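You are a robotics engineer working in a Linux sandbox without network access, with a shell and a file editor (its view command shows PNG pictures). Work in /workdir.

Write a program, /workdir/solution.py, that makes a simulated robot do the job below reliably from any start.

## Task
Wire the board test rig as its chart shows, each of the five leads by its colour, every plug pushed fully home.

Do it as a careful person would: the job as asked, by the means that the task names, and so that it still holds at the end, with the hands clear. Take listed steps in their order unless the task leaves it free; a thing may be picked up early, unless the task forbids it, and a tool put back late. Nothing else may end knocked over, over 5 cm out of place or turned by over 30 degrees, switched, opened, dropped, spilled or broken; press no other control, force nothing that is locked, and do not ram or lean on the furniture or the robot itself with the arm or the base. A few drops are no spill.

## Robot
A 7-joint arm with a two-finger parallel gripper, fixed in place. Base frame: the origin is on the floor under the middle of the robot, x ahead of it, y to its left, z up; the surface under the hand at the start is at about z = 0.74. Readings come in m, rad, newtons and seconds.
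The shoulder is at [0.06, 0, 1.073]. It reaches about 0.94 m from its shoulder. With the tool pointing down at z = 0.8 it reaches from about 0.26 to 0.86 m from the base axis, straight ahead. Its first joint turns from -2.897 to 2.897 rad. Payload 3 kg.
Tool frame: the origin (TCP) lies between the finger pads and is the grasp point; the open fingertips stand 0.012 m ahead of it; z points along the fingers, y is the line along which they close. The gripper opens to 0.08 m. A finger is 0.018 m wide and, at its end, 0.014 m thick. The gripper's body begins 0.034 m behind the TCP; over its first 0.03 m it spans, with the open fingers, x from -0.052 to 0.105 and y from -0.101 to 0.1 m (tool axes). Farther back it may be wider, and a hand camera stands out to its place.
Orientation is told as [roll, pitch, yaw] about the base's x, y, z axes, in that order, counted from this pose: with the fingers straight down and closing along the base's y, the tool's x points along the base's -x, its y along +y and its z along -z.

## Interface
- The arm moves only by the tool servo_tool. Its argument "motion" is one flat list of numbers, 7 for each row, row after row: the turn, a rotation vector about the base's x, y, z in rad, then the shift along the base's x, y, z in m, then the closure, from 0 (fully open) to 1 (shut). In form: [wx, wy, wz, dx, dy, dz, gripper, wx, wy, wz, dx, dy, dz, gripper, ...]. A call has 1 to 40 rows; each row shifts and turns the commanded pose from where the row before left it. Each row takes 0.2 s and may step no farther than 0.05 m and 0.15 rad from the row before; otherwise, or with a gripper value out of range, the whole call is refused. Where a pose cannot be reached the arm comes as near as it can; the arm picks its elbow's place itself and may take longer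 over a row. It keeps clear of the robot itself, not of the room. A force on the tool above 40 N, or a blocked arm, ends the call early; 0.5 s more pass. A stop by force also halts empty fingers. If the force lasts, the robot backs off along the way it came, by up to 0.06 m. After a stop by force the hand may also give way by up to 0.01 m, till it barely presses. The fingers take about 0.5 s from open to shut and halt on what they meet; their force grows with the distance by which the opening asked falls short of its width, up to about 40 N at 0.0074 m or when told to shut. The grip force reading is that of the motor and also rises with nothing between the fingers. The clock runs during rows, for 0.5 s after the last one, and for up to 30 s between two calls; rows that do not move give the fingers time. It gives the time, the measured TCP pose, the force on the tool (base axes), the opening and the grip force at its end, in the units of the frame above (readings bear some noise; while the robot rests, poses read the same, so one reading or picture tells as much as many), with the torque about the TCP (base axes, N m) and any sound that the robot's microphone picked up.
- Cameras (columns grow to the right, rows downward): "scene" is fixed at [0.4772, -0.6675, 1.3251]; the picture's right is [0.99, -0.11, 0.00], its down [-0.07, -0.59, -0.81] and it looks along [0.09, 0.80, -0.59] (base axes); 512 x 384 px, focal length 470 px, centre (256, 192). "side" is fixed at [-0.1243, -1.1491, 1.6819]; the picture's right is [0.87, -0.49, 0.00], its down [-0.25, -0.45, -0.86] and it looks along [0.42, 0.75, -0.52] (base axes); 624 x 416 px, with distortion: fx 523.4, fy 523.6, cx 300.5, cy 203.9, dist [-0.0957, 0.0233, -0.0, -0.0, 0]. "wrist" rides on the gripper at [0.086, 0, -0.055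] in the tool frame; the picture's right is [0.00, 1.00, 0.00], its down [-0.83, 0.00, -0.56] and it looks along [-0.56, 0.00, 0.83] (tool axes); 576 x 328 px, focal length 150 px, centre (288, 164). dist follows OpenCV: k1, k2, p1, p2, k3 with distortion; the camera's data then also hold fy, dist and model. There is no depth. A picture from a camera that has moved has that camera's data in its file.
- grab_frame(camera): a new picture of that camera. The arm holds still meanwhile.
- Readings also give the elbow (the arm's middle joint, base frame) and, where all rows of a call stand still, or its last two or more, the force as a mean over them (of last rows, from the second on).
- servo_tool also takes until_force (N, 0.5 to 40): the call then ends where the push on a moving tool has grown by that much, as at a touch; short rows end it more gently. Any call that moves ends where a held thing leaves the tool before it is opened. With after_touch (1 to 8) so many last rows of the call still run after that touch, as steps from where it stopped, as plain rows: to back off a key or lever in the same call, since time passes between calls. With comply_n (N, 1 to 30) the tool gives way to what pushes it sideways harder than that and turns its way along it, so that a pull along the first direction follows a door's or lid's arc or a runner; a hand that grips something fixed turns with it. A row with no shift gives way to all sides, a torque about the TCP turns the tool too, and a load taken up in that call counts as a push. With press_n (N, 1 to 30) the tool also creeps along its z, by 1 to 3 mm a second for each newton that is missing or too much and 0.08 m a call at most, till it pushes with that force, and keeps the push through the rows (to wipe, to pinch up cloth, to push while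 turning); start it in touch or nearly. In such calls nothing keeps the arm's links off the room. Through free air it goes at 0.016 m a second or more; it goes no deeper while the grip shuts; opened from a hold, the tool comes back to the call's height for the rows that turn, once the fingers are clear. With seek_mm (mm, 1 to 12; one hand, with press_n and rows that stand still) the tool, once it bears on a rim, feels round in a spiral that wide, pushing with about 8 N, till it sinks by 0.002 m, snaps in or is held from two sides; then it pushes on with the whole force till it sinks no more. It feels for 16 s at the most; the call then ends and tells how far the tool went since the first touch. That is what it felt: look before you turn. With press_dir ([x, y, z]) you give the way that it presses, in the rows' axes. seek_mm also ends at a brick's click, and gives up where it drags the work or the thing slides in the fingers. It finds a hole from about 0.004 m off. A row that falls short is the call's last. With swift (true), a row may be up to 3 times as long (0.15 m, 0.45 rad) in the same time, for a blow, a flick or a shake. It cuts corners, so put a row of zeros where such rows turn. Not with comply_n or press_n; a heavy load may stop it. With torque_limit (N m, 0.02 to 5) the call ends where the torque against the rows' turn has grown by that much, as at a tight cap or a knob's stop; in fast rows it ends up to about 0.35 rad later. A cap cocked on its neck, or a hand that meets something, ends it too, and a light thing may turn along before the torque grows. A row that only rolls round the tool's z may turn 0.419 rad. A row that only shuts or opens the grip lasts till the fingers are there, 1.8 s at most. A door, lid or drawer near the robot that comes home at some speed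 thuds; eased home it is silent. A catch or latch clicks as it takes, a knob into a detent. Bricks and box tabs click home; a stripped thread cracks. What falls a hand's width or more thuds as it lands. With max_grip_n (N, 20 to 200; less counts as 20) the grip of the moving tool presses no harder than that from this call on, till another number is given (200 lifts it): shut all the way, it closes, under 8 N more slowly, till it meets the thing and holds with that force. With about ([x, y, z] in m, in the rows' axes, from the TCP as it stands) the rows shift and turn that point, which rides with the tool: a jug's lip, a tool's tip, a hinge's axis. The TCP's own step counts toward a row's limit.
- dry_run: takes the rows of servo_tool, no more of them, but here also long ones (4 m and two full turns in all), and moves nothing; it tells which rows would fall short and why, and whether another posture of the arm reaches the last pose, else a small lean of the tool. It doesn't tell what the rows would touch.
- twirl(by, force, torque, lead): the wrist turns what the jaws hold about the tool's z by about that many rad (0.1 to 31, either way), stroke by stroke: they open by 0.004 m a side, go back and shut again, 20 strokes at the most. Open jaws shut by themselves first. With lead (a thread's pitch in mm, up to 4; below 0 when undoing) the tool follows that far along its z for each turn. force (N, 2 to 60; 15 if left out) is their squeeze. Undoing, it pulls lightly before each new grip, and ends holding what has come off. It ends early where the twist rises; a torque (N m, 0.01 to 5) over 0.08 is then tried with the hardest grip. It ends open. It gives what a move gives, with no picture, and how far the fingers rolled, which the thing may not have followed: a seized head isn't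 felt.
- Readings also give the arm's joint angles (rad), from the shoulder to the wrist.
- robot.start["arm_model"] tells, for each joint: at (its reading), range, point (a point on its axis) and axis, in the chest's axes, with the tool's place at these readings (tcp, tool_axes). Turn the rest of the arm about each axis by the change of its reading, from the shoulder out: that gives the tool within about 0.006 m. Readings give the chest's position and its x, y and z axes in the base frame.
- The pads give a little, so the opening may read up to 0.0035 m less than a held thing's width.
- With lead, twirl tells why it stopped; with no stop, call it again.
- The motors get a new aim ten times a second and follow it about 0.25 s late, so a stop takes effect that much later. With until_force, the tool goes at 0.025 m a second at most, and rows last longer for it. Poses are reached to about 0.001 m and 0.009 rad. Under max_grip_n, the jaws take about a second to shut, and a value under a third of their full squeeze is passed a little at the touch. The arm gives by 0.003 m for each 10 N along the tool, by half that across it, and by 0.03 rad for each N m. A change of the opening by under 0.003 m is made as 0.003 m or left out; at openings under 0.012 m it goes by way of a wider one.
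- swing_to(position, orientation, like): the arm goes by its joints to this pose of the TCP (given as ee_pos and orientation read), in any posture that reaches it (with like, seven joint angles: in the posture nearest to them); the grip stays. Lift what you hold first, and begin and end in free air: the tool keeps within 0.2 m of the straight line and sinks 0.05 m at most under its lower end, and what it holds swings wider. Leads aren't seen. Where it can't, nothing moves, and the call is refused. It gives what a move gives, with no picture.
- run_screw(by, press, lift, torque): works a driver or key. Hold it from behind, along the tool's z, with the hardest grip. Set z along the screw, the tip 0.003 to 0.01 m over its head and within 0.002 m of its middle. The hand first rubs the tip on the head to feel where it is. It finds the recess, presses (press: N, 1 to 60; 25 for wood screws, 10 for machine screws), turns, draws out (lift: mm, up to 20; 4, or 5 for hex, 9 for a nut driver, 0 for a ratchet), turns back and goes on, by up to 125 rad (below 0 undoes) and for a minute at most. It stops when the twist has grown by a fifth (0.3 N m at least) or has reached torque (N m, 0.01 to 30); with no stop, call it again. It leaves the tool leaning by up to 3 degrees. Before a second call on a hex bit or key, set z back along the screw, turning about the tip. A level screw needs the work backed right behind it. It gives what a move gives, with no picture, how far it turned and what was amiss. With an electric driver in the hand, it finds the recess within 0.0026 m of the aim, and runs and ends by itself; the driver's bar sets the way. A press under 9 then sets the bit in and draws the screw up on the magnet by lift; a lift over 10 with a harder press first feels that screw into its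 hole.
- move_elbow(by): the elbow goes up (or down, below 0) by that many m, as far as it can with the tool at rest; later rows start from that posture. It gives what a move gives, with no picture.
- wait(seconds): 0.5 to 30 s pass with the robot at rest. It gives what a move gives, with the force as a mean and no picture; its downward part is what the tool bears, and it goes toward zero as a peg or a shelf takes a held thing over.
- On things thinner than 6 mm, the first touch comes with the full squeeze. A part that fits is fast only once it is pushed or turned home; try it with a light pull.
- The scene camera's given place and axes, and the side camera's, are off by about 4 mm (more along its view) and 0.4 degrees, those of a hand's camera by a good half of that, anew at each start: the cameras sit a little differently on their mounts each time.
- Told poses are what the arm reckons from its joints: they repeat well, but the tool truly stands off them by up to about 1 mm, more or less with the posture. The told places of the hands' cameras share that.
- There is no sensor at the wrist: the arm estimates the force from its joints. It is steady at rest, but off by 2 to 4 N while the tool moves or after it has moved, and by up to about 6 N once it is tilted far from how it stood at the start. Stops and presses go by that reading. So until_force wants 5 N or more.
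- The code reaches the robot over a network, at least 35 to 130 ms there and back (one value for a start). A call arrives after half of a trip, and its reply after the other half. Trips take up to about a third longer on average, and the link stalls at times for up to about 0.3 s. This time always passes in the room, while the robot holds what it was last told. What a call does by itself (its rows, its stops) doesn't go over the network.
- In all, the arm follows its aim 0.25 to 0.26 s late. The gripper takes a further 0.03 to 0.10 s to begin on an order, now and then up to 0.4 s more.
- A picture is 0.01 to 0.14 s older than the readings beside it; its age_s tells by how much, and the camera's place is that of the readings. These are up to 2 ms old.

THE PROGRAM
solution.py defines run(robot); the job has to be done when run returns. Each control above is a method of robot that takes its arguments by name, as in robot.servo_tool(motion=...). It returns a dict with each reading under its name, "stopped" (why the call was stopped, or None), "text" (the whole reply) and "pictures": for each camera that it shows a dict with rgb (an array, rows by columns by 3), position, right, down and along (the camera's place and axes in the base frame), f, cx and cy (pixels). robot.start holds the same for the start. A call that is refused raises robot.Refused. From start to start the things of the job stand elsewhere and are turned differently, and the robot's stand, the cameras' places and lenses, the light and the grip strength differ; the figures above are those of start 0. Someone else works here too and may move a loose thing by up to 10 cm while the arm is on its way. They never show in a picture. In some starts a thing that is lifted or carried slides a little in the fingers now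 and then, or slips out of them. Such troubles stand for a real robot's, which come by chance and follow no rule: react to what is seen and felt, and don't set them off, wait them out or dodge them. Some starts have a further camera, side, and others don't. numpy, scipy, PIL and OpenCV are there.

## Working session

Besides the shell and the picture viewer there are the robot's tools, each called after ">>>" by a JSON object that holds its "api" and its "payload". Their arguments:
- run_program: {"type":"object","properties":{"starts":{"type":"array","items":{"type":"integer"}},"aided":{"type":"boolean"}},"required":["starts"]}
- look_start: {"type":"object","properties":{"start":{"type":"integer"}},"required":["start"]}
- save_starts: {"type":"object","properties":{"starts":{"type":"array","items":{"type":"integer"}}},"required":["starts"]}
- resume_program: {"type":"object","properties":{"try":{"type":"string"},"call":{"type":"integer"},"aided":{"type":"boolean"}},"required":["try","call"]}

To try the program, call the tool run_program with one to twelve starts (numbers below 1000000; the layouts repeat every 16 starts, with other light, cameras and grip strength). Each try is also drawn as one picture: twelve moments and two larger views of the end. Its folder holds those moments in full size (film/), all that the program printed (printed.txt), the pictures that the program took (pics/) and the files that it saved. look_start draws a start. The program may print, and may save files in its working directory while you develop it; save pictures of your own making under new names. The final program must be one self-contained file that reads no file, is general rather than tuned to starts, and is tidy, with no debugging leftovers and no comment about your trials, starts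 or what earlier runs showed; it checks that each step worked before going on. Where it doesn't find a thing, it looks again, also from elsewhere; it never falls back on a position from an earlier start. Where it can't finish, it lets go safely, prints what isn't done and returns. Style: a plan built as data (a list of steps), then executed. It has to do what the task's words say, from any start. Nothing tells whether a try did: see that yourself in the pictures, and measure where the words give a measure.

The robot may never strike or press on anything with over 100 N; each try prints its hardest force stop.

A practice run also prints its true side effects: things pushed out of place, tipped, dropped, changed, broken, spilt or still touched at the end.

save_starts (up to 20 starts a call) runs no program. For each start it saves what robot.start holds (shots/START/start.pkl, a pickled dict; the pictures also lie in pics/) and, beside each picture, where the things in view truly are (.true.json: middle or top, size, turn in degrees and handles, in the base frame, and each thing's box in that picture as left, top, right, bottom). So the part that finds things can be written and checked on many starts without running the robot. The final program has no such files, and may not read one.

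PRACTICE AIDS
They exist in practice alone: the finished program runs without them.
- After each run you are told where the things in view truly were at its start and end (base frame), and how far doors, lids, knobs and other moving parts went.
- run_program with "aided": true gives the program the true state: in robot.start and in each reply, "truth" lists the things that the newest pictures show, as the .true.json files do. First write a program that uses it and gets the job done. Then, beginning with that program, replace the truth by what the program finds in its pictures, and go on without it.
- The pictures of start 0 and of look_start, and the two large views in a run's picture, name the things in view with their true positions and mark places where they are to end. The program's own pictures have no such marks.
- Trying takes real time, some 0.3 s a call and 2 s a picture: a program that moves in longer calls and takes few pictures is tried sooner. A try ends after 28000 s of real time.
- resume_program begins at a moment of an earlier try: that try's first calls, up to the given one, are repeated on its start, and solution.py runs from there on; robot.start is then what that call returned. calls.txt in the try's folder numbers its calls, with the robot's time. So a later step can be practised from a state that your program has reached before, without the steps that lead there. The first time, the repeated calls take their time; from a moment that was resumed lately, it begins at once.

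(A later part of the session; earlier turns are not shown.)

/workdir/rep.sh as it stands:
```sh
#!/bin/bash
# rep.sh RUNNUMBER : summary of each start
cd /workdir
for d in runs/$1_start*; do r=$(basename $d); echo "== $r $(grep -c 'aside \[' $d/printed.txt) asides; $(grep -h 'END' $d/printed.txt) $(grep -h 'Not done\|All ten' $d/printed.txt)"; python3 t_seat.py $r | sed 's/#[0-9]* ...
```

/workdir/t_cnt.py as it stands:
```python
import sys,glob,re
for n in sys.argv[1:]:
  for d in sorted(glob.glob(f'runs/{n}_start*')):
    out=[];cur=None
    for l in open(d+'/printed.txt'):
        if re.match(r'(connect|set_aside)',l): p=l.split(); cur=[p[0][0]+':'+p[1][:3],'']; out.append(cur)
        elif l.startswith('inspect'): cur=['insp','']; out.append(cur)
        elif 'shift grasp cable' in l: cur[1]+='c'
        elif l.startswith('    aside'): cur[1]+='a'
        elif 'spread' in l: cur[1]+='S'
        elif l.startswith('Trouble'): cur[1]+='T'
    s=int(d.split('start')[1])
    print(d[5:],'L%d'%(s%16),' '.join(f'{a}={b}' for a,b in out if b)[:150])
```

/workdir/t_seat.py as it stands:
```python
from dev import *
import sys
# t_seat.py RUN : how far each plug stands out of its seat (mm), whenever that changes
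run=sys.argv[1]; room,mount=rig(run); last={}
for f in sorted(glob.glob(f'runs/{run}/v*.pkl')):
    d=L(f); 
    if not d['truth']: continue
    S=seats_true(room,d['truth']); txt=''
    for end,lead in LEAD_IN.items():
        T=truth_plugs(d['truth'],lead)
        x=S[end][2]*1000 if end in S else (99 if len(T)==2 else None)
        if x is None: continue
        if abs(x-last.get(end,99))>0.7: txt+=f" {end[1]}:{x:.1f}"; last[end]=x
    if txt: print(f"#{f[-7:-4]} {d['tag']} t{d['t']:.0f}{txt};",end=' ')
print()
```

```bash
cd /workdir && ls && ./rep.sh 027 && python3 t_cnt.py 027 && wc -l src/* solution.py
```

```text
base0.py
base1.py
build.sh
dev.py
dev_hook.py
dev_truth.py
ed.py
exp.py
exp_job.py
exp_truth.py
he0.pkl
hv.py
lay.py
lib.py
mkres.py
mont.py
old_g_eyes.py
old_h_job.py
pics
pl.sh
rep.sh
runs
sc.pkl
shots
show.py
solution.py
src
src_023
src_024
start0
t.py
t1.py
t2.py
t_ck.py
t_ck2.py
t_ck3.py
t_ck4.py
t_ck5.py
t_cl.py
t_clu.py
t_clu2.py
t_clu3.py
t_cnt.py
t_cov.py
t_fence.py
t_sc.py
t_sc2.py
t_sc3.py
t_seat.py
t_skew.py
t_top.py
t_tr.py
t_v.py
tools.py
v
== 027_start66 5 asides; END 1473.4  All ten plugs are home.
t312 -:0.6; t431 +:0.5; t518 A:-1.2; t828 BAT+:-1.0; t922 COM:-1.2; t1004 USB:0.6; t1059 USB:1.3; t1089 OUT:1.6; t1167 IN:0.6; t1250 5V:0.6; t1379 -:1.3; t1411 BAT-:-1.0; 
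== 027_start68 2 asides; END 1272.8  All ten plugs are home.
t186 -:0.5; t304 +:0.2; t389 A:-0.8; t574 BAT+:-0.7; t674 COM:-0.8; t761 USB:0.3; t840 OUT:0.4; t975 IN:-0.7; t1054 5V:0.4; t1180 -:1.2; t1210 BAT-:-0.7; 
== 027_start70 7 asides; END 2050.7  All ten plugs are home.
t255 -:0.9; t322 -:0.2; t655 +:0.0; t814 +:0.7 A:-0.6; t1016 BAT+:-0.6; t1098 COM:-0.6; t1176 USB:0.4; t1251 OUT:0.6; t1392 IN:-0.4; t1472 5V:0.5; t1671 USB:99.0; t1746 USB:0.4; t1989 BAT-:-0.6; 
Trouble in step ('connect', 'red', 0, 1): the plug did not go in
Trouble in step ('inspect', 'board'): the plug is not in its socket
    [stop] 1653.6 stopped in row 3: the force on the tool changed by as much a [-2.7, -1.0, 3.6] [0.6151, 0.3772, 0.7707]
Trouble in step ('connect', 'blue', 0, 1): the lead snagged
    [stop] 1655.1 stopped in row 2: the force on the tool changed by as much a [-3.1, -1.6, 3.4] [0.614, 0.3768, 0.7729]
    [stop] 1656.1 stopped in row 1: the force on the tool changed by as much a [-1.9, -0.6, 1.1] [0.6139, 0.3764, 0.7727]
    look blue n2 0.24 out -3.0
    look blue n3 0.24 out -3.0
    look black n2 0.69 out 3.0
    look black n3 0.72 out 3.0
== 027_start75 7 asides; END 2499.3  All ten plugs are home.
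t449 -:-0.0; t728 +:0.4; t823 A:-0.8; t1015 BAT+:-0.6; t1109 COM:-0.8; t1182 USB:-0.2; t1260 OUT:0.5; t1334 IN:-0.6; t1477 5V:0.4; t1717 +:1.1 A:99.0; t1858 -:99.0; t1960 -:2.8; t2054 BAT-:-0.6; t2235 -:6.4 +:1.8; t2292 +:1.1; t2325 A:-0.8 COM:0.2; t2436 -:-0.0 +:0.4; 
    [short] [ 65.4232 -69.6187  38.7241] [1.3 0.5 0.3] [0.564, 1.302, -0.45, 0.492, 0.312, 1.484, -0.934] clock: 1485.0
Trouble in step ('inspect', 'tester'): the arm fell short of its goal
    [short] [ -2.2103  -3.3435 -20.008 ] [-0.2  0.6 -0.4] [0.543, 1.283, -0.384, 0.466, 0.244, 1.515, -0.92] clock: 1487.8
    [short] [ -2.6768  -3.3187 180.1241] [-0.7  1.8  0.5] [0.539, 1.04, -0.08, 0.55, 0.103, 1.707, 0.239] clock: 1499.4
Trouble in step ('inspect', 'tester'): the arm fell short of its goal
    [short] [ -6.4895  -2.7441 -28.8953] [-0.1  0.3  0.5] [0.525, 1.089, -0.061, 0.433, 0.098, 1.772, 0.244] clock: 1501.9
Trouble in step ('connect', 'black', 0, 1): the fingers closed on nothing
    [stop] 1698.7 stopped in row 6: the force on the tool passed its limit at  [0.9, -0.6, 3.8] [0.4333, 0.5887, 0.9163]
    [short] [-0.6 -1.8 -6.8] [ 1.4  1.8 -1.3] [0.276, -0.318, -0.279, 2.559, -0.099, 0.902, 0.073] clock: 1706.9
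Trouble in step ('inspect', 'tester'): there is no way to the plug
    [short] [ -3.1275  -5.5567 -38.8575] [-0.2  1.1 -0.5] [0.346, 1.367, 0.358, 0.447, -0.469, 1.459, -0.787] clock: 2066.3
    [short] [ -1.5768  -2.4187 179.3241] [ 1.   2.5 -0.9] [0.532, 1.072, -0.073, 0.494, 0.106, 1.73, 0.244] clock: 2078.7
Trouble in step ('inspect', 'tester'): the arm fell short of its goal
    [short] [ -7.2779  -1.791  -34.595 ] [ 1.3  1.6 -1.5] [0.532, 1.056, -0.061, 0.51, 0.089, 1.728, 0.25] clock: 2080.7
Trouble in step ('inspect', 'meter'): the plug is not in its socket
    [short] [2.729  4.6887 0.7273] [0.1 0.6 0. ] [1.337, 0.71, -0.325, 1.742, -0.375, 0.415, 1.182] clock: 2476.5
    look black n2 0.62 out 5.0
    look black n3 0.62 out 5.0
    look blue n0 0.00 out 0.0
    look white n0 0.00 out 0.0
    look blue n0 0.00 out 0.0
    look white n0 0.00 out 0.0
    look red n2 -3.17 out -3.0
    look red n3 -3.17 out -3.0
    look black n2 0.64 out 4.5
    look black n3 0.64 out 4.5
== 027_start89 7 asides; END 1721.0  All ten plugs are home.
t258 -:0.1; t442 +:0.1; t642 A:-0.7; t830 BAT+:-0.3; t916 COM:-0.7; t993 USB:0.5; t1069 OUT:0.4; t1380 IN:0.4; t1465 5V:0.3; t1663 BAT-:-0.3; 
Trouble in step ('connect', 'white', 0, 1): the fingers did not get down beside the plug
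027_start66 L2 c:bla=aa s:bla=a c:yel=caca
027_start68 L4 s:bla=a c:whi=ca
027_start70 L6 c:bla=aa c:red=Ta c:red=a s:bla=a c:whi=ca insp=T c:blu=Ta
027_start75 L11 c:bla=cacaa c:red=a c:whi=a insp=T insp=T c:bla=cT c:bla=Sa insp=T insp=T insp=T c:red=a
027_start89 L9 c:bla=aca c:red=aa s:bla=a c:whi=caT c:whi=ca
   112 src/a_head.py
   223 src/b_geom.py
   123 src/c_rig.py
   118 src/c_room.py
   135 src/d_arm.py
    81 src/e_survey.py
   295 src/f_plugs.py
   183 src/g_eyes.py
   581 src/h_job.py
  1886 solution.py
  3737 total
```

```bash
cd /workdir && cat src/a_head.py src/d_arm.py src/g_eyes.py
```

```text
"""Wire the board test rig as its chart shows.

The wrist camera finds the five instruments and their sockets, which also calibrates the camera.
Each plug is then found, fitted in 3-D, picked up, pushed home by feel and checked by eye.
"""
import itertools
import math
from dataclasses import dataclass, replace
from functools import cached_property

import cv2
import numpy as np
from scipy import ndimage
from scipy.optimize import least_squares
from scipy.spatial.transform import Rotation

MM = 0.001
UP = np.array([0.0, 0.0, 1.0])
TABLE_Z = 0.74
rad = math.radians

# ---------------------------------------------------------------- what the things look like

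GREY, WHITE, DARK, METAL = (150, 150, 150), (235, 235, 232), (40, 40, 42), (170, 170, 170)
RED, GREEN, ORANGE, BEIGE = (200, 50, 50), (50, 130, 70), (215, 115, 45), (175, 170, 152)


@dataclass(frozen=True)
class Socket:
    """A socket in its instrument's axes (mm): depth behind the front, left of the middle, height."""
    place: tuple
    kind: str
    on_top: bool = False
    colour: tuple = DARK


@dataclass(frozen=True)
class Instrument:
    """A box of size (depth, width, height) in mm, with its usual place (depth, left) beside the meter.

    Marks on its top are (near, far, right, left, colour); juts are boxes (low, high) that stand out from it.
    """
    size: tuple
    colour: tuple
    row_place: tuple
    marks: tuple
    sockets: dict
    juts: tuple = ()


INSTRUMENTS = {
    "supply": Instrument(
        (150, 130, 110), BEIGE, (29, 150), ((50, 130, -42, 42, (130, 127, 114)),),
        {"-": Socket((0, 38, 26.2), "banana"), "GND": Socket((0, 0, 26.2), "banana", colour=GREEN),
         "+": Socket((0, -38, 26.2), "banana", colour=RED)},
        (((-15, -53, 55), (0, -31, 102)),)),
    "meter": Instrument(
        (158, 90, 37), ORANGE, (0, 0),
        ((6, 152, -41, 41, (75, 75, 80)), (118, 147, -34, 34, (170, 185, 155)), (59, 101, -21, 21, (50, 50, 52))),
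        {"A": Socket((17, 29, 36.5), "banana", True, RED), "COM": Socket((17, 0, 36.5), "banana", True),
         "V": Socket((17, -29, 36.5), "banana", True, RED)},
        (((54, -26, 37), (106, 26, 52)),)),
    "board": Instrument(
        (110, 140, 28), (115, 117, 125), (9, -160),
        ((52, 102, -52, 52, (50, 85, 55)), (60, 92, 50, 64, WHITE), (60, 92, -64, -50, WHITE), (6, 14, -55, -29, WHITE)),
        {"BAT+": Socket((16, 48.2, 28.5), "banana", True, RED), "BAT-": Socket((16, 10, 28.5), "banana", True),
         "USB": Socket((0, -42, 13.3), "small")},
        (((50, -66, 28), (104, 66, 46)),)),
    "tester": Instrument(
        (55, 92, 30), (60, 60, 62), (19, -325),
        ((27, 50, -29, 29, (35, 40, 55)), (7, 15, 9, 35, (190, 190, 190)), (7, 15, -29, -15, (190, 190, 190))),
        {"OUT": Socket((0, 22, 13.3), "wide"), "IN": Socket((0, -22, 13.3), "small")}),
    "hub": Instrument(
        (70, 84, 34), WHITE, (19, -445), (),
        {"5V": Socket((0, 20, 14.2), "wide"), "9V": Socket((0, -20, 14.2), "wide")}),
}
PORT_OPENINGS = {"wide": (12.8, 5.2), "small": (9.0, 3.0)}
CHART_BOX = (165, -520, 0), (330, 300, 280)


@dataclass(frozen=True)
class PlugKind:
    """Length, width and height (m) of a plug's body and of its pin."""
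    name: str
    body: tuple
    pin: tuple


PLUG_KINDS = {kind.name: kind for kind in (
    PlugKind("banana", (0.028, 0.0111, 0.0111), (0.014, 0.004, 0.004)),
    PlugKind("wide", (0.025, 0.0151, 0.0083), (0.010, 0.012, 0.0045)),
    PlugKind("small", (0.024, 0.012, 0.0073), (0.007, 0.0083, 0.0025)))}
CABLE = PlugKind("cable", (0.016, 0.0038, 0.0038), (0.0, 0.0, 0.0))


@dataclass(frozen=True)
class Lead:
    """A lead's colour, its length (m), and the two sockets that the chart gives it."""
    name: str
    colour: tuple
    length: float
    ends: tuple


CHART = {lead.name: lead for lead in (
    Lead("black", DARK, 0.52, (("supply", "-"), ("board", "BAT-"))),
    Lead("red", (173, 49, 45), 0.31, (("supply", "+"), ("meter", "A"))),
    Lead("yellow", (203, 165, 37), 0.34, (("meter", "COM"), ("board", "BAT+"))),
    Lead("blue", (58, 88, 157), 0.32, (("board", "USB"), ("tester", "OUT"))),
    Lead("white", WHITE, 0.32, (("tester", "IN"), ("hub", "5V"))))}
LEAD_IN = {end: lead for lead in CHART.values() for end in lead.ends}


# ---------------------------------------------------------------- the arm

FULL_OPENING = 0.08
GIVE = 0.0006


class Trouble(Exception):
    """A step did not work."""


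class Arm:
    """Moves the tool through Poses and keeps the newest readings."""

    def __init__(self, robot):
        self.robot = robot
        self.mount = np.zeros(6)
        self.width = FULL_OPENING
        self.aim = Pose(np.zeros(3), 0.0)
        self.first_joints = [float(angle) for angle in robot.start["joint angles"]]
        self.read(robot.start)
        self.take_measured()

    def read(self, reply):
        self.point = np.array(reply["ee_pos"], float)
        self.axes = Rotation.from_euler("xyz", reply["orientation"]).as_matrix() @ FINGERS_DOWN
        self.force = np.array(reply["force"], float)
        self.opening = reply["opening"]
        self.shoulder_turn = reply["joint angles"][0]
        self.stopped = reply["stopped"]

    @property
    def pose(self):
        """The measured pose."""
        yaw = self.aim.yaw + wrap(bearing(self.axes[:, 1]) - math.pi / 2 - self.aim.yaw)
        fingers = self.axes[:, 2]
        return Pose(self.point, yaw, math.atan2(fingers @ heading(yaw), -fingers[2]))

    def take_measured(self):
        """Count the next rows from where the tool is."""
        self.aim, self.aim_axes = self.pose, self.axes

    def rows(self, poses):
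        """The rows that lead from pose to pose."""
        rows, point, axes = [], self.aim.point, self.aim_axes
        closure = min(1.0, max(0.0, 1 - self.width / FULL_OPENING))
        for pose in poses:
            rows += [*turn_between(axes, pose.axes), *(pose.point - point), closure]
            point, axes = pose.point, pose.axes
        return [float(x) for x in rows]

    def steps(self, poses, step, swing):
        return [pose for start, end in zip((self.aim, *poses), poses) for pose in between(start, end, step, swing)]

    def can_reach(self, *poses):
        """Whether the arm can follow this way from where it is."""
        try:
            reply = self.robot.dry_run(motion=self.rows(self.steps(poses, 0.4, 1.2)))
        except self.robot.Refused:
            return False
        return "fall short" not in reply["text"]

    def move(self, *poses, step=0.03, swing=0.11, **options):
        """Go through the poses. Gives False if the arm stopped or fell short on the way."""
        way = self.steps(poses, step, swing)
        if np.linalg.norm(turn_between(self.aim_axes, self.aim.axes)) > 0.03:
            way = [self.aim] + way
        for first in range(0, len(way), 40):
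            batch = way[first:first + 40]
            self.read(self.robot.servo_tool(motion=self.rows(batch), **options))
            self.aim, self.aim_axes = batch[-1], batch[-1].axes
            if self.stopped or self.is_off_aim():
                if not self.stopped: print('    [short]', (self.point - self.aim.point) * 1000, self.force, self.robot.last['joint angles'], self.robot.last['text'][:150])  # dev
                self.take_measured()
                return False
        return True

    def is_off_aim(self):
        return (np.linalg.norm(self.point - self.aim.point) > 0.005 + GIVE * np.linalg.norm(self.force)
                or np.linalg.norm(turn_between(self.axes, self.aim_axes)) > 0.08)

    def go(self, *poses, **options):
        if not self.move(*poses, **options):
            raise Trouble(self.stopped or "the arm fell short of its goal")

    def settle(self, goal):
        """Bring the measured pose to the goal."""
        self.go(goal, step=0.008, swing=0.05)
        for _ in range(3):
            if np.linalg.norm(self.point - goal.point) < 0.0004:
                break
            self.take_measured()
            self.go(goal)
        self.take_measured()

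    def nudge(self, shift):
        """Shift the aim a little, however far the tool lags behind it."""
        aim = self.aim.shifted(shift)
        self.read(self.robot.servo_tool(motion=self.rows([aim])))
        self.aim, self.aim_axes = aim, aim.axes
        if self.stopped:
            self.take_measured()

    def ease_off(self, load):
        """Take this load (N) off the tool and leave it where it is."""
        point, lag = self.point, self.aim.point - self.point
        self.nudge(-lag * min(1.0, (0.001 + GIVE * max(load, 0.0)) / (np.linalg.norm(lag) + 1e-9)))
        self.aim = replace(self.aim, point=point)

    def grip(self, width):
        self.width = width
        self.move(self.aim, self.aim, self.aim)

    def is_holding(self):
        return self.width == 0 and self.opening > 0.001

    def is_wound_up(self):
        """Whether the shoulder has turned far from where the hand is."""
        return abs(self.shoulder_turn - bearing(self.point)) > 1.1

    def unwind(self):
        """Keep the tool's pose, but take the posture nearest to the one in which the arm began."""
        orientation = Rotation.from_matrix(self.aim.axes @ FINGERS_DOWN).as_euler("xyz")
        try:
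            self.read(self.robot.swing_to(position=self.aim.point.tolist(), orientation=orientation.tolist(),
                                          like=self.first_joints))
        except self.robot.Refused:
            return
        self.take_measured()

    def look(self):
        self.move(self.aim)
        picture = self.robot.grab_frame(camera="wrist")["pictures"]["wrist"]
        return View(picture, self.mount, self.opening)



OVERVIEWS = (
    [((-80, left, 0), 0, 22) for left in (-390, -230, -70, 90)],
    [((depth, left, 0), side, 25) for left, side in ((-420, 40), (-220, -30), (-20, 30), (200, -30))
     for depth in (-20, -230)])


SURE, LIKELY, FAINT = 0.66, 0.45, 0.3


@dataclass(frozen=True)
class Sighting:
    """A plug, or a piece of cable that lies behind (m) its plug, with the pictures that show it and how surely.

    Covered tells how much of the lead's end (m) would have to be drawn out from under another lead.
    A piece with a skew is given as it will lie once the closing fingers have turned it by that much.
    """
    lead: Lead
    part: Plug
    pictures: list = ()
    score: float = 0.0
    behind: float = 0.0
    covered: float = 0.0
    skew: float = 0.0

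    @property
    def jaws(self):
        """How far the fingers have to be open to go round the part."""
        return max(self.part.kind.body[1] + 0.009, 0.016) + 0.015 * abs(self.skew)


class Eyes:
    """Finds plugs with the wrist camera, and remembers the newest pictures of the bench."""

    def __init__(self, arm, room):
        self.arm, self.room = arm, room
        self.wide = []

    def pictures(self, sights, distance, floor):
        """Pictures of (target, side, slant) in turn, as far as the arm can take them."""
        self.arm.width = FULL_OPENING
        views = [look_at(self.arm, self.room, target, self.room.row.yaw + rad(side), rad(slant), distance, floor)
                 for target, side, slant in sights]
        return [Picture(view, self.room) for view in views if view]

    def look_closely(self, target):
        near = self.pictures([(target, -45, 30), (target, 0, 8), (target, 45, 30)], 0.2, 0.12)
        return near if len(near) > 1 else near + self.wide

    def is_loose(self, plug):
        """Whether this is neither a plug in its socket nor a socket's coloured ring."""
        sockets = [self.room.seat((name, socket)) for name, model in INSTRUMENTS.items() for socket in model.sockets]
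        return (all(np.linalg.norm(plug.middle - seat.middle) > 0.014 for seat in self.room.seated.values())
                and all(np.linalg.norm(plug.middle - seat.shoulder) > 0.011 for seat in sockets))

    def read(self, pictures, lead, guess, kinds):
        plug = identify(pictures, lead, guess, kinds, self.room.table)
        return Sighting(lead, plug, pictures, sureness(pictures, lead, plug))

    def distinct(self, sightings, least):
        """The sightings that may be loose plugs, the surest first and each plug once."""
        kept = []
        for seen in sorted(sightings, key=lambda seen: -seen.score):
            if seen.score > least and self.is_loose(seen.part) and all(
                    np.linalg.norm(seen.part.middle - other.part.middle) > 0.009 for other in kept):
                kept.append(seen)
        return kept

    def overview(self, lead, kind, sights, least):
        """Take new pictures of the whole bench. Gives the likeliest of the lead's plugs in them."""
        sights = [(self.room.row.point(place), side, slant) for place, side, slant in sights]
        if np.linalg.norm(sights[0][0] - self.arm.point) > np.linalg.norm(sights[-1][0] - self.arm.point):
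            sights.reverse()
        self.wide = self.pictures(sights, 0.28, 0.19)
        sightings = [self.read(self.wide, lead, Plug.about(kind, middle, yaw), [kind])
                     for middle, yaw in thick_spots(self.wide, lead, self.room)]
        return [seen.part for seen in self.distinct(sightings, least)[:4]]

    def find(self, lead):
        """The lead's loose plugs, the nearest to the rig first. If none is seen for sure, the likeliest."""
        self.arm.robot.tag = 'find ' + lead.name  # dev
        kinds = [self.room.seat(end).kind for end in lead.ends if end not in self.room.seated]
        found, sure, least = [], [], FAINT if len(kinds) == 2 else LIKELY
        for sights in OVERVIEWS:
            guesses = self.overview(lead, kinds[0], sights, least)
            while guesses and len(sure) < len(kinds):
                guesses.sort(key=lambda guess, first=guesses[0]: np.linalg.norm(guess.middle - first.middle) > 0.07)
                group = [guess for guess in guesses[:len(kinds) - len(sure)]
                         if np.linalg.norm(guess.middle - guesses[0].middle) <= 0.07]
                del guesses[:len(group)]
                near = self.look_closely(np.mean([guess.middle for guess in group], axis=0))
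                found += [self.read(near, lead, guess, set(kinds)) for guess in group]
                for seen in found[-len(group):]: self.arm.robot.note(lead, seen.part, f'find {seen.score:.2f}')  # dev
                sure = self.distinct(found, SURE)
            if sure:
                break
        plugs = sorted(sure or self.distinct(found, least)[:1], key=lambda seen: self.room.gap(seen.part.middle))
        return [replace(seen, covered=covered_length(seen.pictures, lead, seen.part, self.trace(seen)))
                for seen in plugs]

    def trace(self, seen):
        return trace_cable(seen.pictures, seen.lead, seen.part, 0.15, self.room.table)

    def cable_behind(self, seen):
        """Pieces of cable that lead to this plug, to be pinched squarely or askew."""
        return [replace(seen, part=Plug.about(CABLE, piece.middle, piece.yaw + skew), skew=skew,
                        behind=along + seen.part.kind.body[0])
                for along, piece in cable_pieces(seen.pictures, seen.lead, self.trace(seen))[::2]
                for skew in np.radians((0, 45, -45))]

    def confirm(self, seen):
        """Look at the plug from just above it. Gives its pose, if it still lies where it was seen."""
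        self.arm.robot.tag = 'hover ' + seen.lead.name  # dev
        picture = Picture(self.arm.look(), self.room)
        alone = sureness([picture], seen.lead, seen.part)
        self.arm.robot.note(seen.lead, seen.part, f'hover {alone:.2f}')  # dev
        if Evidence([picture], seen.lead, seen.part).patches and alone < 0.55 * seen.score:
            raise Trouble("the plug is no longer where it was")
        return read_plug(Evidence([*seen.pictures, picture], seen.lead, seen.part), [seen.part], self.room.table)

    def clutter(self, pictures, points, plug, leads=CHART.values()):
        """Which of the points (a 2-D array) all the pictures show as taken by these leads, this plug aside."""
        least, count = 1.0, 0
        for picture in pictures:
            view = picture.view
            shown = view.sample(picture.bench.astype(np.float32), points) > 0.7
            shown &= ~Box.around(plug).is_hit(view.place, points - view.place, 0.002)
            value = view.sample(picture.any_of(leads), points)
            least, count = np.minimum(least, np.where(shown, value, 1.0)), count + shown
        return (least > 0.45) & (count >= 2)

    def in_fingers_way(self, grasp):
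        """How many square millimetres of other leads lie where the fingers would come down and close."""
        plug, pose = grasp.part, grasp.pose
        ahead, left = heading(pose.yaw), pose.axes[:, 1]
        corners = pose.point + np.array([(x, 0, z) for x in (-0.009, 0.009) for z in (0.012, -0.02)]) @ pose.axes.T
        lowest = corners[corners[:, 2].argmin()]
        lying = Plug.about(CABLE, plug.middle, plug.yaw - grasp.skew) if grasp.skew else plug
        beside = span(plug.kind.body[1] / 2 + 0.003, grasp.jaws / 2 + 0.015, MM)
        area = 0
        for height in (0.002, 0.007, 0.014, 0.024):
            rise = self.room.table + height + 0.003 - lowest[2]
            if rise > 0:
                level = [(corner - pose.point) @ ahead for corner in corners if corner[2] < lowest[2] + rise]
                along = span(min(level) - min(rise, 0.005), max(level) + min(rise, 0.005), MM)
                origin = np.array([*pose.point[:2], self.room.table + height])
                points = plane(origin, ahead, left, along, np.concatenate([-beside, beside]))
                area = max(area, int(self.clutter(grasp.pictures, points, lying).sum()))
        return area

    def is_fenced_in(self, seen):
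        """Whether a finished lead hangs between the part and the open bench, where the fingers would hook it."""
        leads = [lead for lead in CHART.values() if all(end in self.room.seated for end in lead.ends)]
        foot = np.array([*seen.part.middle[:2], self.room.table])
        points = plane(foot, -self.room.row.axes[:, 0], UP, span(0.0, 0.14, 0.0015), span(0.02, 0.11, 0.0015))
        return bool(leads) and self.clutter(seen.pictures, points, seen.part, leads).sum() > 1

    def crowding(self, seen, depths, lefts):
        """For a grid of places (mm, in the row's axes), the share of the bench round them that other leads take."""
        row, cell = self.room.row, 2
        points = plane(row.foot + UP * 0.003, *row.axes.T[:2], span(-400, 0, cell) * MM, span(-600, 400, cell) * MM)
        taken = self.clutter(self.wide, points, seen.part, all_but(seen.lead))
        share = ndimage.gaussian_filter(taken.astype(float), 25 / cell)
        return share[np.ix_((np.array(depths) + 400) // cell, (np.array(lefts) + 600) // cell)]

    def bench_free(self, place, plug):
        """Whether no lead, the given plug aside, lies round this place."""
        points = plane(place.middle * (1, 1, 0) + UP * (self.room.table + 0.003), place.axes[:, 0], place.axes[:, 1],
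                       span(-0.026, 0.03, 0.002), span(-0.03, 0.03, 0.002))
        return self.clutter(self.wide, points, plug).sum() < 4

    def doubtful(self, ends):
        """Those of these neighbouring sockets in which the plug is not seen to be home."""
        self.arm.robot.tag = 'check ' + ends[0][0]  # dev
        upright = self.room.seated[ends[0]].dip > 0
        target = np.mean([self.room.seated[end].middle for end in ends], axis=0)
        doubtful, pictures = ends, []
        for sides in ((-30, 30), (0,)):
            if doubtful:
                pictures += self.pictures([(target, side, 62 if upright else 25) for side in sides], 0.17, 0.15)
                doubtful = [end for end in doubtful if not looks_home(pictures, LEAD_IN[end], self.room.seated[end])]
        return doubtful
```

```bash
cd /workdir && sed -n 1,300p src/h_job.py
```

```text
# ---------------------------------------------------------------- handling plugs

TIP_GAP = 0.0012
OVER_CABLES = 0.0045
HOVER = 0.04
SNAG_FORCE = 14
PROBES = sorted(((1.6 * column, 1.8 * row + 0.9 * (column % 2)) for column in range(-2, 3) for row in range(-3, 3)),
                key=lambda probe: math.hypot(1.7 * probe[0], probe[1] + 0.4))[:18]


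def fingertip_drop(tilt):
    """How far the fingers reach below the grasp point."""
    return 0.012 * math.cos(tilt) + 0.009 * abs(math.sin(tilt))


def fingertips(pose):
    """The height of the fingers' lowest edge."""
    return pose.point[2] - fingertip_drop(pose.tilt)


def wrist_twist(pose):
    """How far the wrist is turned from the middle of its range."""
    return abs(pose.yaw - bearing(pose.point) - rad(45))


def hold_on(kind, slope, back, tip_gap=TIP_GAP):
    """The hold (degrees, mm) that takes a lying plug with the fingertips tip_gap over the bench."""
    tilt = rad(min(slope, 180 - slope))
    return Hold.of(rad(slope), back * MM, fingertip_drop(tilt) + tip_gap - kind.body[2] / 2)


def working_holds(kind):
    """Holds in which a plug can be pushed home, the best first."""
    if kind.name == "banana":
        return [hold_on(kind, 47, back) for back in (20, 24)]
    return [hold_on(kind, slope, back) for back in (15, 19) for slope in (180, 165)]


def shifting_holds(kind):
    """Holds that serve to lay a plug, or a piece of cable, elsewhere."""
    if kind == CABLE:
        return [hold_on(kind, slope, 8, -0.003) for slope in (180, 0)]
    return ([hold_on(kind, slope, back) for back in (14, 21, 6) for slope in (180, 0, 20, 160)]
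            + [hold_on(kind, slope, back, OVER_CABLES) for back in (14, 19, 7) for slope in (180, 0)])


def as_felt(part, kinds, opening):
    """The plug of one of these kinds that fits the fingers' opening, or None. A banana plug may be held by its edges."""
    for kind in kinds if part.kind != CABLE else ():
        flat = Plug.about(kind, part.middle, part.yaw, part.dip)
        if abs(opening - flat.width) < 0.0008:
            return flat
        on_edge = replace(flat, roll=math.pi / 4)
        if kind.name == "banana" and flat.width < opening < on_edge.width + 0.0005:
            return on_edge
    return None


def standing_off(seat, gap):
    """The plug drawn back from its seat until its tip is gap before the socket."""
    return seat.shifted(-seat.axes[:, 0] * (seat.kind.pin[0] + gap))


def approach_gap(end):
    return 0.03 if INSTRUMENTS[end[0]].size[2] > 60 else 0.015


@dataclass(frozen=True)
class Grasp(Sighting):
    """A hold on a part of a lead that was seen."""
    hold: Hold = None

    @property
    def pose(self):
        return self.hold.pose_for(self.part)

    @property
    def cargo(self):
        return cargo_points(self.hold, self.part.kind)

    @property
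    def frees(self):
        """Whether the lead's end can be drawn out from under another lead by this grasp."""
        return 0 < self.covered < self.behind - 0.015


class Planner:
    """Chooses grasps, ways and places that the hand has room for and the arm can reach."""

    def __init__(self, arm, room, eyes):
        self.arm, self.room, self.eyes = arm, room, eyes
        self.tried, self.parked = [], []

    def fits(self, grasp):
        return min(self.room.clearance(grasp.pose.shifted(UP * rise), grasp.jaws) for rise in (0, HOVER)) > 0.003

    def is_cornered(self, seen):
        """Whether the plug lies so hard by an instrument that the hand has no room to take it."""
        return not any(self.fits(Grasp(**vars(seen), hold=hold)) for hold in shifting_holds(seen.part.kind))

    def times_tried(self, grasp):
        """How often the fingers have gone for this lead at this very spot."""
        return sum(other.lead == grasp.lead and np.linalg.norm(other.pose.point - grasp.pose.point) < 0.006
                   for other in self.tried)

    def way_to(self, grasp):
        hover = grasp.pose.shifted(UP * HOVER)
        return find_way(self.arm, self.room, hover, grasp.jaws, 0.15, after=[grasp.pose])

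    def seats_for(self, end, hold, roll):
        """Poses for the plug in its socket that leave the hand room, the best first."""
        upright = self.room.seat(end).dip > 0
        rated = []
        for swivel in np.radians((0, 15, -15, 30, -30, 45, -45, 60, -60) if upright else (0,)):
            seat = replace(self.room.seat(end, swivel), roll=roll)
            gap = min(self.room.clearance(hold.pose_for(plug), seat.width + 0.005)
                      for plug in (seat, standing_off(seat, 0.01)))
            if gap > -0.001:
                rated.append((min(gap, 0.004) - 0.002 * abs(swivel), seat))
        return [seat for _, seat in sorted(rated, key=lambda pair: -pair[0])]

    def carry(self, grasp, end, before=()):
        """A seat and the way to it, from the last of the poses before or else from where the tool is; or None."""
        start, hold = before[-1] if before else self.arm.aim, grasp.hold
        for seat in self.seats_for(end, hold, grasp.part.roll):
            goal = hold.pose_for(standing_off(seat, approach_gap(end)))
            over_others = np.linalg.norm(goal.point - start.point) > 0.25 and grasp.lead.length > 0.4 and seat.dip > 0
            way = find_way(self.arm, self.room, goal, seat.width, 0.16 if over_others else 0.04, grasp.cargo,
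                           before, [hold.pose_for(seat.shifted(seat.axes[:, 0] * 0.012))])
            if way:
                return seat, way
        return None

    def working_grasp(self, plugs, ends):
        """A grasp in which a plug can be both picked up and pushed home in one of the sockets, or None."""
        for seen, end in itertools.product(plugs, ends):
            if seen.part.kind != self.room.seat(end).kind or seen.score < (0.82 if seen.part.dip > 0.1 else SURE):
                continue
            for hold in working_holds(seen.part.kind):
                grasp = Grasp(**vars(seen), hold=hold)
                print('      try', self.fits(grasp), self.eyes.in_fingers_way(grasp), self.times_tried(grasp))  # dev
                if self.fits(grasp) and self.eyes.in_fingers_way(grasp) < 10 and self.times_tried(grasp) < 2:
                    way = self.way_to(grasp)
                    if way and self.carry(grasp, end, way + [grasp.pose]):
                        return grasp
        return None

    def shifting_grasp(self, plugs):
        """The grasp, on a plug or else on its cable, that meets the least of other leads and lifts none; or None."""
        rated = []
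        for seen in plugs + [piece for seen in plugs for piece in self.eyes.cable_behind(seen)]:
            for rank, hold in enumerate(shifting_holds(seen.part.kind)):
                grasp = Grasp(**vars(seen), hold=hold)
                if self.fits(grasp):
                    twist = max(0.0, wrist_twist(grasp.pose) - rad(90))
                    cost = self.eyes.in_fingers_way(grasp) + 0.6 * rank + 5 * twist + 80 * self.times_tried(grasp)
                    cost += 200 * (any(plug.covered for plug in plugs) and not grasp.frees)
                    cost += 40 + 400 * seen.behind if seen.part.kind == CABLE else 70 * (seen.score < SURE)
                    cost += 15 * abs(seen.skew)
                    rated.append((cost, grasp))
        for cost, grasp in sorted(rated, key=lambda pair: pair[0]):
            if not self.eyes.is_fenced_in(grasp) and self.way_to(grasp):
                print('    shift grasp', grasp.part.kind.name, round(grasp.behind, 3), 'skew', round(grasp.skew, 1), 'cov', round(grasp.covered, 3), round(cost), round(math.degrees(grasp.hold.slope)), grasp.hold.shoulder * 1000)  # dev
                return grasp
        return None

    def is_handy(self, place):
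        """Whether a plug that is laid there can be picked up for its socket, even if its cable turns it a little."""
        for by in np.radians((0, -35, 35)):
            pose = working_holds(place.kind)[0].pose_for(Plug.about(place.kind, place.middle, place.yaw + by))
            outward = math.cos(pose.yaw - bearing(pose.point)) * math.sin(pose.tilt)
            wrist = np.linalg.norm(pose.point[:2]) - 0.2 * outward
            if not (wrist_twist(pose) < rad(150) and 0.42 < wrist < 0.78
                    and self.room.gap(pose.point + HAND_BODY @ pose.axes.T) > 0.02):
                return False
        return True

    def parking_places(self, grasp, near, urge):
        """Poses on the free bench for the held part that leave its plug handy, the best first.

        Urge weighs the distance from near against that from where the part lay.
        A cable turns its plug to point away from the lead's other end, and a plug trails behind a dragged cable.
        """
        part, trailing = grasp.part, np.clip(grasp.behind - 0.015, 0.0, 0.11)
        anchors = [self.room.seated[end].point(-0.06) for end in grasp.lead.ends if end in self.room.seated]
        used = [place for lead, place in self.parked if lead == grasp.lead]
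        grid, rated = (range(-300, -80, 30), range(-510, 331, 30)), []
        for (depth, left), crowding in zip(itertools.product(*grid), self.eyes.crowding(grasp, *grid).ravel()):
            middle = self.room.row.point((depth, left, 0)) + UP * part.kind.body[2] / 2
            remote = 0.7 * (np.linalg.norm(middle - part.middle) + urge * np.linalg.norm(middle - near)) + 2 * crowding
            remote += 2 * grasp.frees * max(0.0, grasp.covered + 0.05 - (part.middle - middle) @ heading(part.yaw))
            remote += 0.2 * sum(np.linalg.norm(middle - place) < 0.05 for place in used)
            for swing in np.radians(range(-150, 181, 30)):
                yaw = part.yaw + swing
                if all(np.linalg.norm(middle - heading(yaw) * 0.05 - anchor) < grasp.lead.length - max(grasp.behind, 0.025) - 0.075
                       for anchor in anchors):
                    strain = 0.04 * sum(abs(wrap(bearing(middle - anchor) - yaw)) for anchor in anchors)
                    strain += 0.06 * abs(swing) + trailing * abs(wrap(bearing(part.middle - middle) - yaw))
                    rated.append((remote + strain, middle, yaw))
        for _, middle, yaw in sorted(rated, key=lambda entry: entry[0]):
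            plug = Plug.about(part.kind, middle + heading(yaw) * trailing, yaw)
            if self.is_handy(plug) and self.eyes.bench_free(plug, part):
                yield Plug.about(part.kind, middle, yaw)

    def way_to_park(self, grasp, near, urge):
        """The way on which the held part is laid down on a free place of the bench."""
        for place in itertools.islice(self.parking_places(grasp, near, urge), 60):
            goal = replace(grasp.hold.pose_for(place), yaw=grasp.pose.yaw + place.yaw - grasp.part.yaw)
            goal = goal.shifted(UP * max(0.0, self.room.table + TIP_GAP - fingertips(goal)))
            if self.room.clearance(goal, replace(grasp, skew=0.0).jaws) > 0.003:
                over, floor = goal.shifted(UP * 0.01), 0.0 if grasp.frees else 0.05
                way = find_way(self.arm, self.room, over, self.arm.opening, floor, grasp.cargo, after=[goal])
                if way:
                    print('    aside', ((place.middle - self.room.row.foot) @ self.room.row.axes * 1000).round(), round(math.degrees(place.yaw - grasp.part.yaw)))  # dev
                    self.parked.append((grasp.lead, place.middle))
                    return way + [goal]
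        raise Trouble("there is no free place to lay the plug")

    def way_to_spread(self, grasp):
        """The way on which a lead, held by one plug, is lifted clear and then trailed across the free bench."""
        arm, row, lefts = self.arm, self.room.row, range(-330, 211, 30)
        crowding = self.eyes.crowding(grasp, (-250, -200, -150), lefts).mean(axis=0)
        here = (arm.point - row.foot) @ row.axes[:, 1] / MM
        spans = sorted((crowding[min(first, last):max(first, last) + 1].mean() + 1e-4 * abs(lefts[first] - here),
                        lefts[first], lefts[last])
                       for first, last in itertools.permutations(range(len(lefts)), 2) if abs(first - last) == 6)
        tilt, height = grasp.hold.pose_for(replace(grasp.part, dip=0.0)).tilt, min(grasp.lead.length, 0.42) / MM
        for _, first, last in spans:
            top, low = (Pose(row.point(place), arm.aim.yaw, tilt) for place in ((-220, first, height), (-220, last, 90)))
            way = find_way(arm, self.room, top, arm.opening, 0.0, grasp.cargo, after=[low])
            if way:
                print('    spread', first, last)  # dev
                return way + [low]
        raise Trouble("there is no way to lift the lead")


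class Wiring:
    """The steps of the job, and the skills that they are made of."""

    def __init__(self, robot):
        self.arm = Arm(robot)
        self.room = self.eyes = self.planner = self.held = None
        self.verified, self.strained = set(), set()

    def plugs_in(self):
        return len(self.room.seated) if self.room else 0

    def lower_beside(self, goal, tip_gap):
        """Bring the open fingers down to goal. Gives whether they got there without meeting anything."""
        arm, table = self.arm, self.room.table
        goal = goal.shifted(UP * max(0.0, table + tip_gap - fingertips(goal)))
        arm.go(goal.shifted(UP * HOVER))
        arm.go(goal.shifted(UP * 0.015), step=0.01)
        arm.settle(goal.shifted(UP * 0.008))
        if fingertips(goal) < table + 0.003:
            arm.move(goal.shifted(-UP * 0.006), step=0.0012, until_force=5)
            print('    touch', round((fingertips(arm.pose) - table) * 1000, 1))  # dev
            free = fingertips(arm.pose) < table + 0.0025
            arm.settle(goal.at_height(arm.point[2] + tip_gap - 0.0004))
        else:
            free = arm.move(goal, step=0.002, until_force=6)
            arm.settle(goal if free else goal.at_height(arm.point[2] + 0.001))
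        return free

    def pick_up(self, grasp):
        """Grip the part and note how it sits in the fingers. Gives whether it is a plug that is held squarely."""
        arm, lead, part = self.arm, grasp.lead, grasp.part
        way = self.planner.way_to(grasp)
        if not way:
            raise Trouble("there is no way to the plug")
        self.planner.tried.append(grasp)
        arm.width = grasp.jaws + 0.004 * (part.middle[2] - self.room.table > part.kind.body[2] / 2 + 0.001)
        arm.go(*way)
        if part.kind != CABLE:
            part = self.eyes.confirm(grasp)
        free = self.lower_beside(grasp.hold.pose_for(part), 0.0005 if part.kind == CABLE else TIP_GAP)
        if not free:
            self.planner.tried.append(grasp)
        if fingertips(arm.pose) > part.middle[2] + part.kind.body[2] / 2 - 0.002:
            raise Trouble("the fingers did not get down beside the plug")
        arm.grip(0.0)
        print('    grip', arm.opening, arm.robot.last['grip_force'])  # dev
        if not arm.is_holding():
            raise Trouble("the fingers closed on nothing")
        felt = as_felt(part, [self.room.seat(end).kind for end in lead.ends], arm.opening)
        self.held = replace(grasp, part=felt or part, hold=grasp.hold.as_gripped(arm, felt or part))
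        return bool(free and felt)

    def carry(self, way):
        """Take the held part along the way; a snag or a slip ends it."""
        arm = self.arm
        arrived = arm.move(*way, step=0.015, swing=0.08, until_force=SNAG_FORCE)
        if not arm.is_holding():
            raise Trouble("the plug slipped out of the fingers")
        if not arrived:
            near = [end for end, seat in self.room.seated.items() if np.linalg.norm(seat.middle - arm.point) < 0.15]
            self.strained.update([*near, *self.held.lead.ends] if arm.stopped else ())
            raise Trouble("the lead snagged" if arm.stopped else "the arm fell short of its goal")
```

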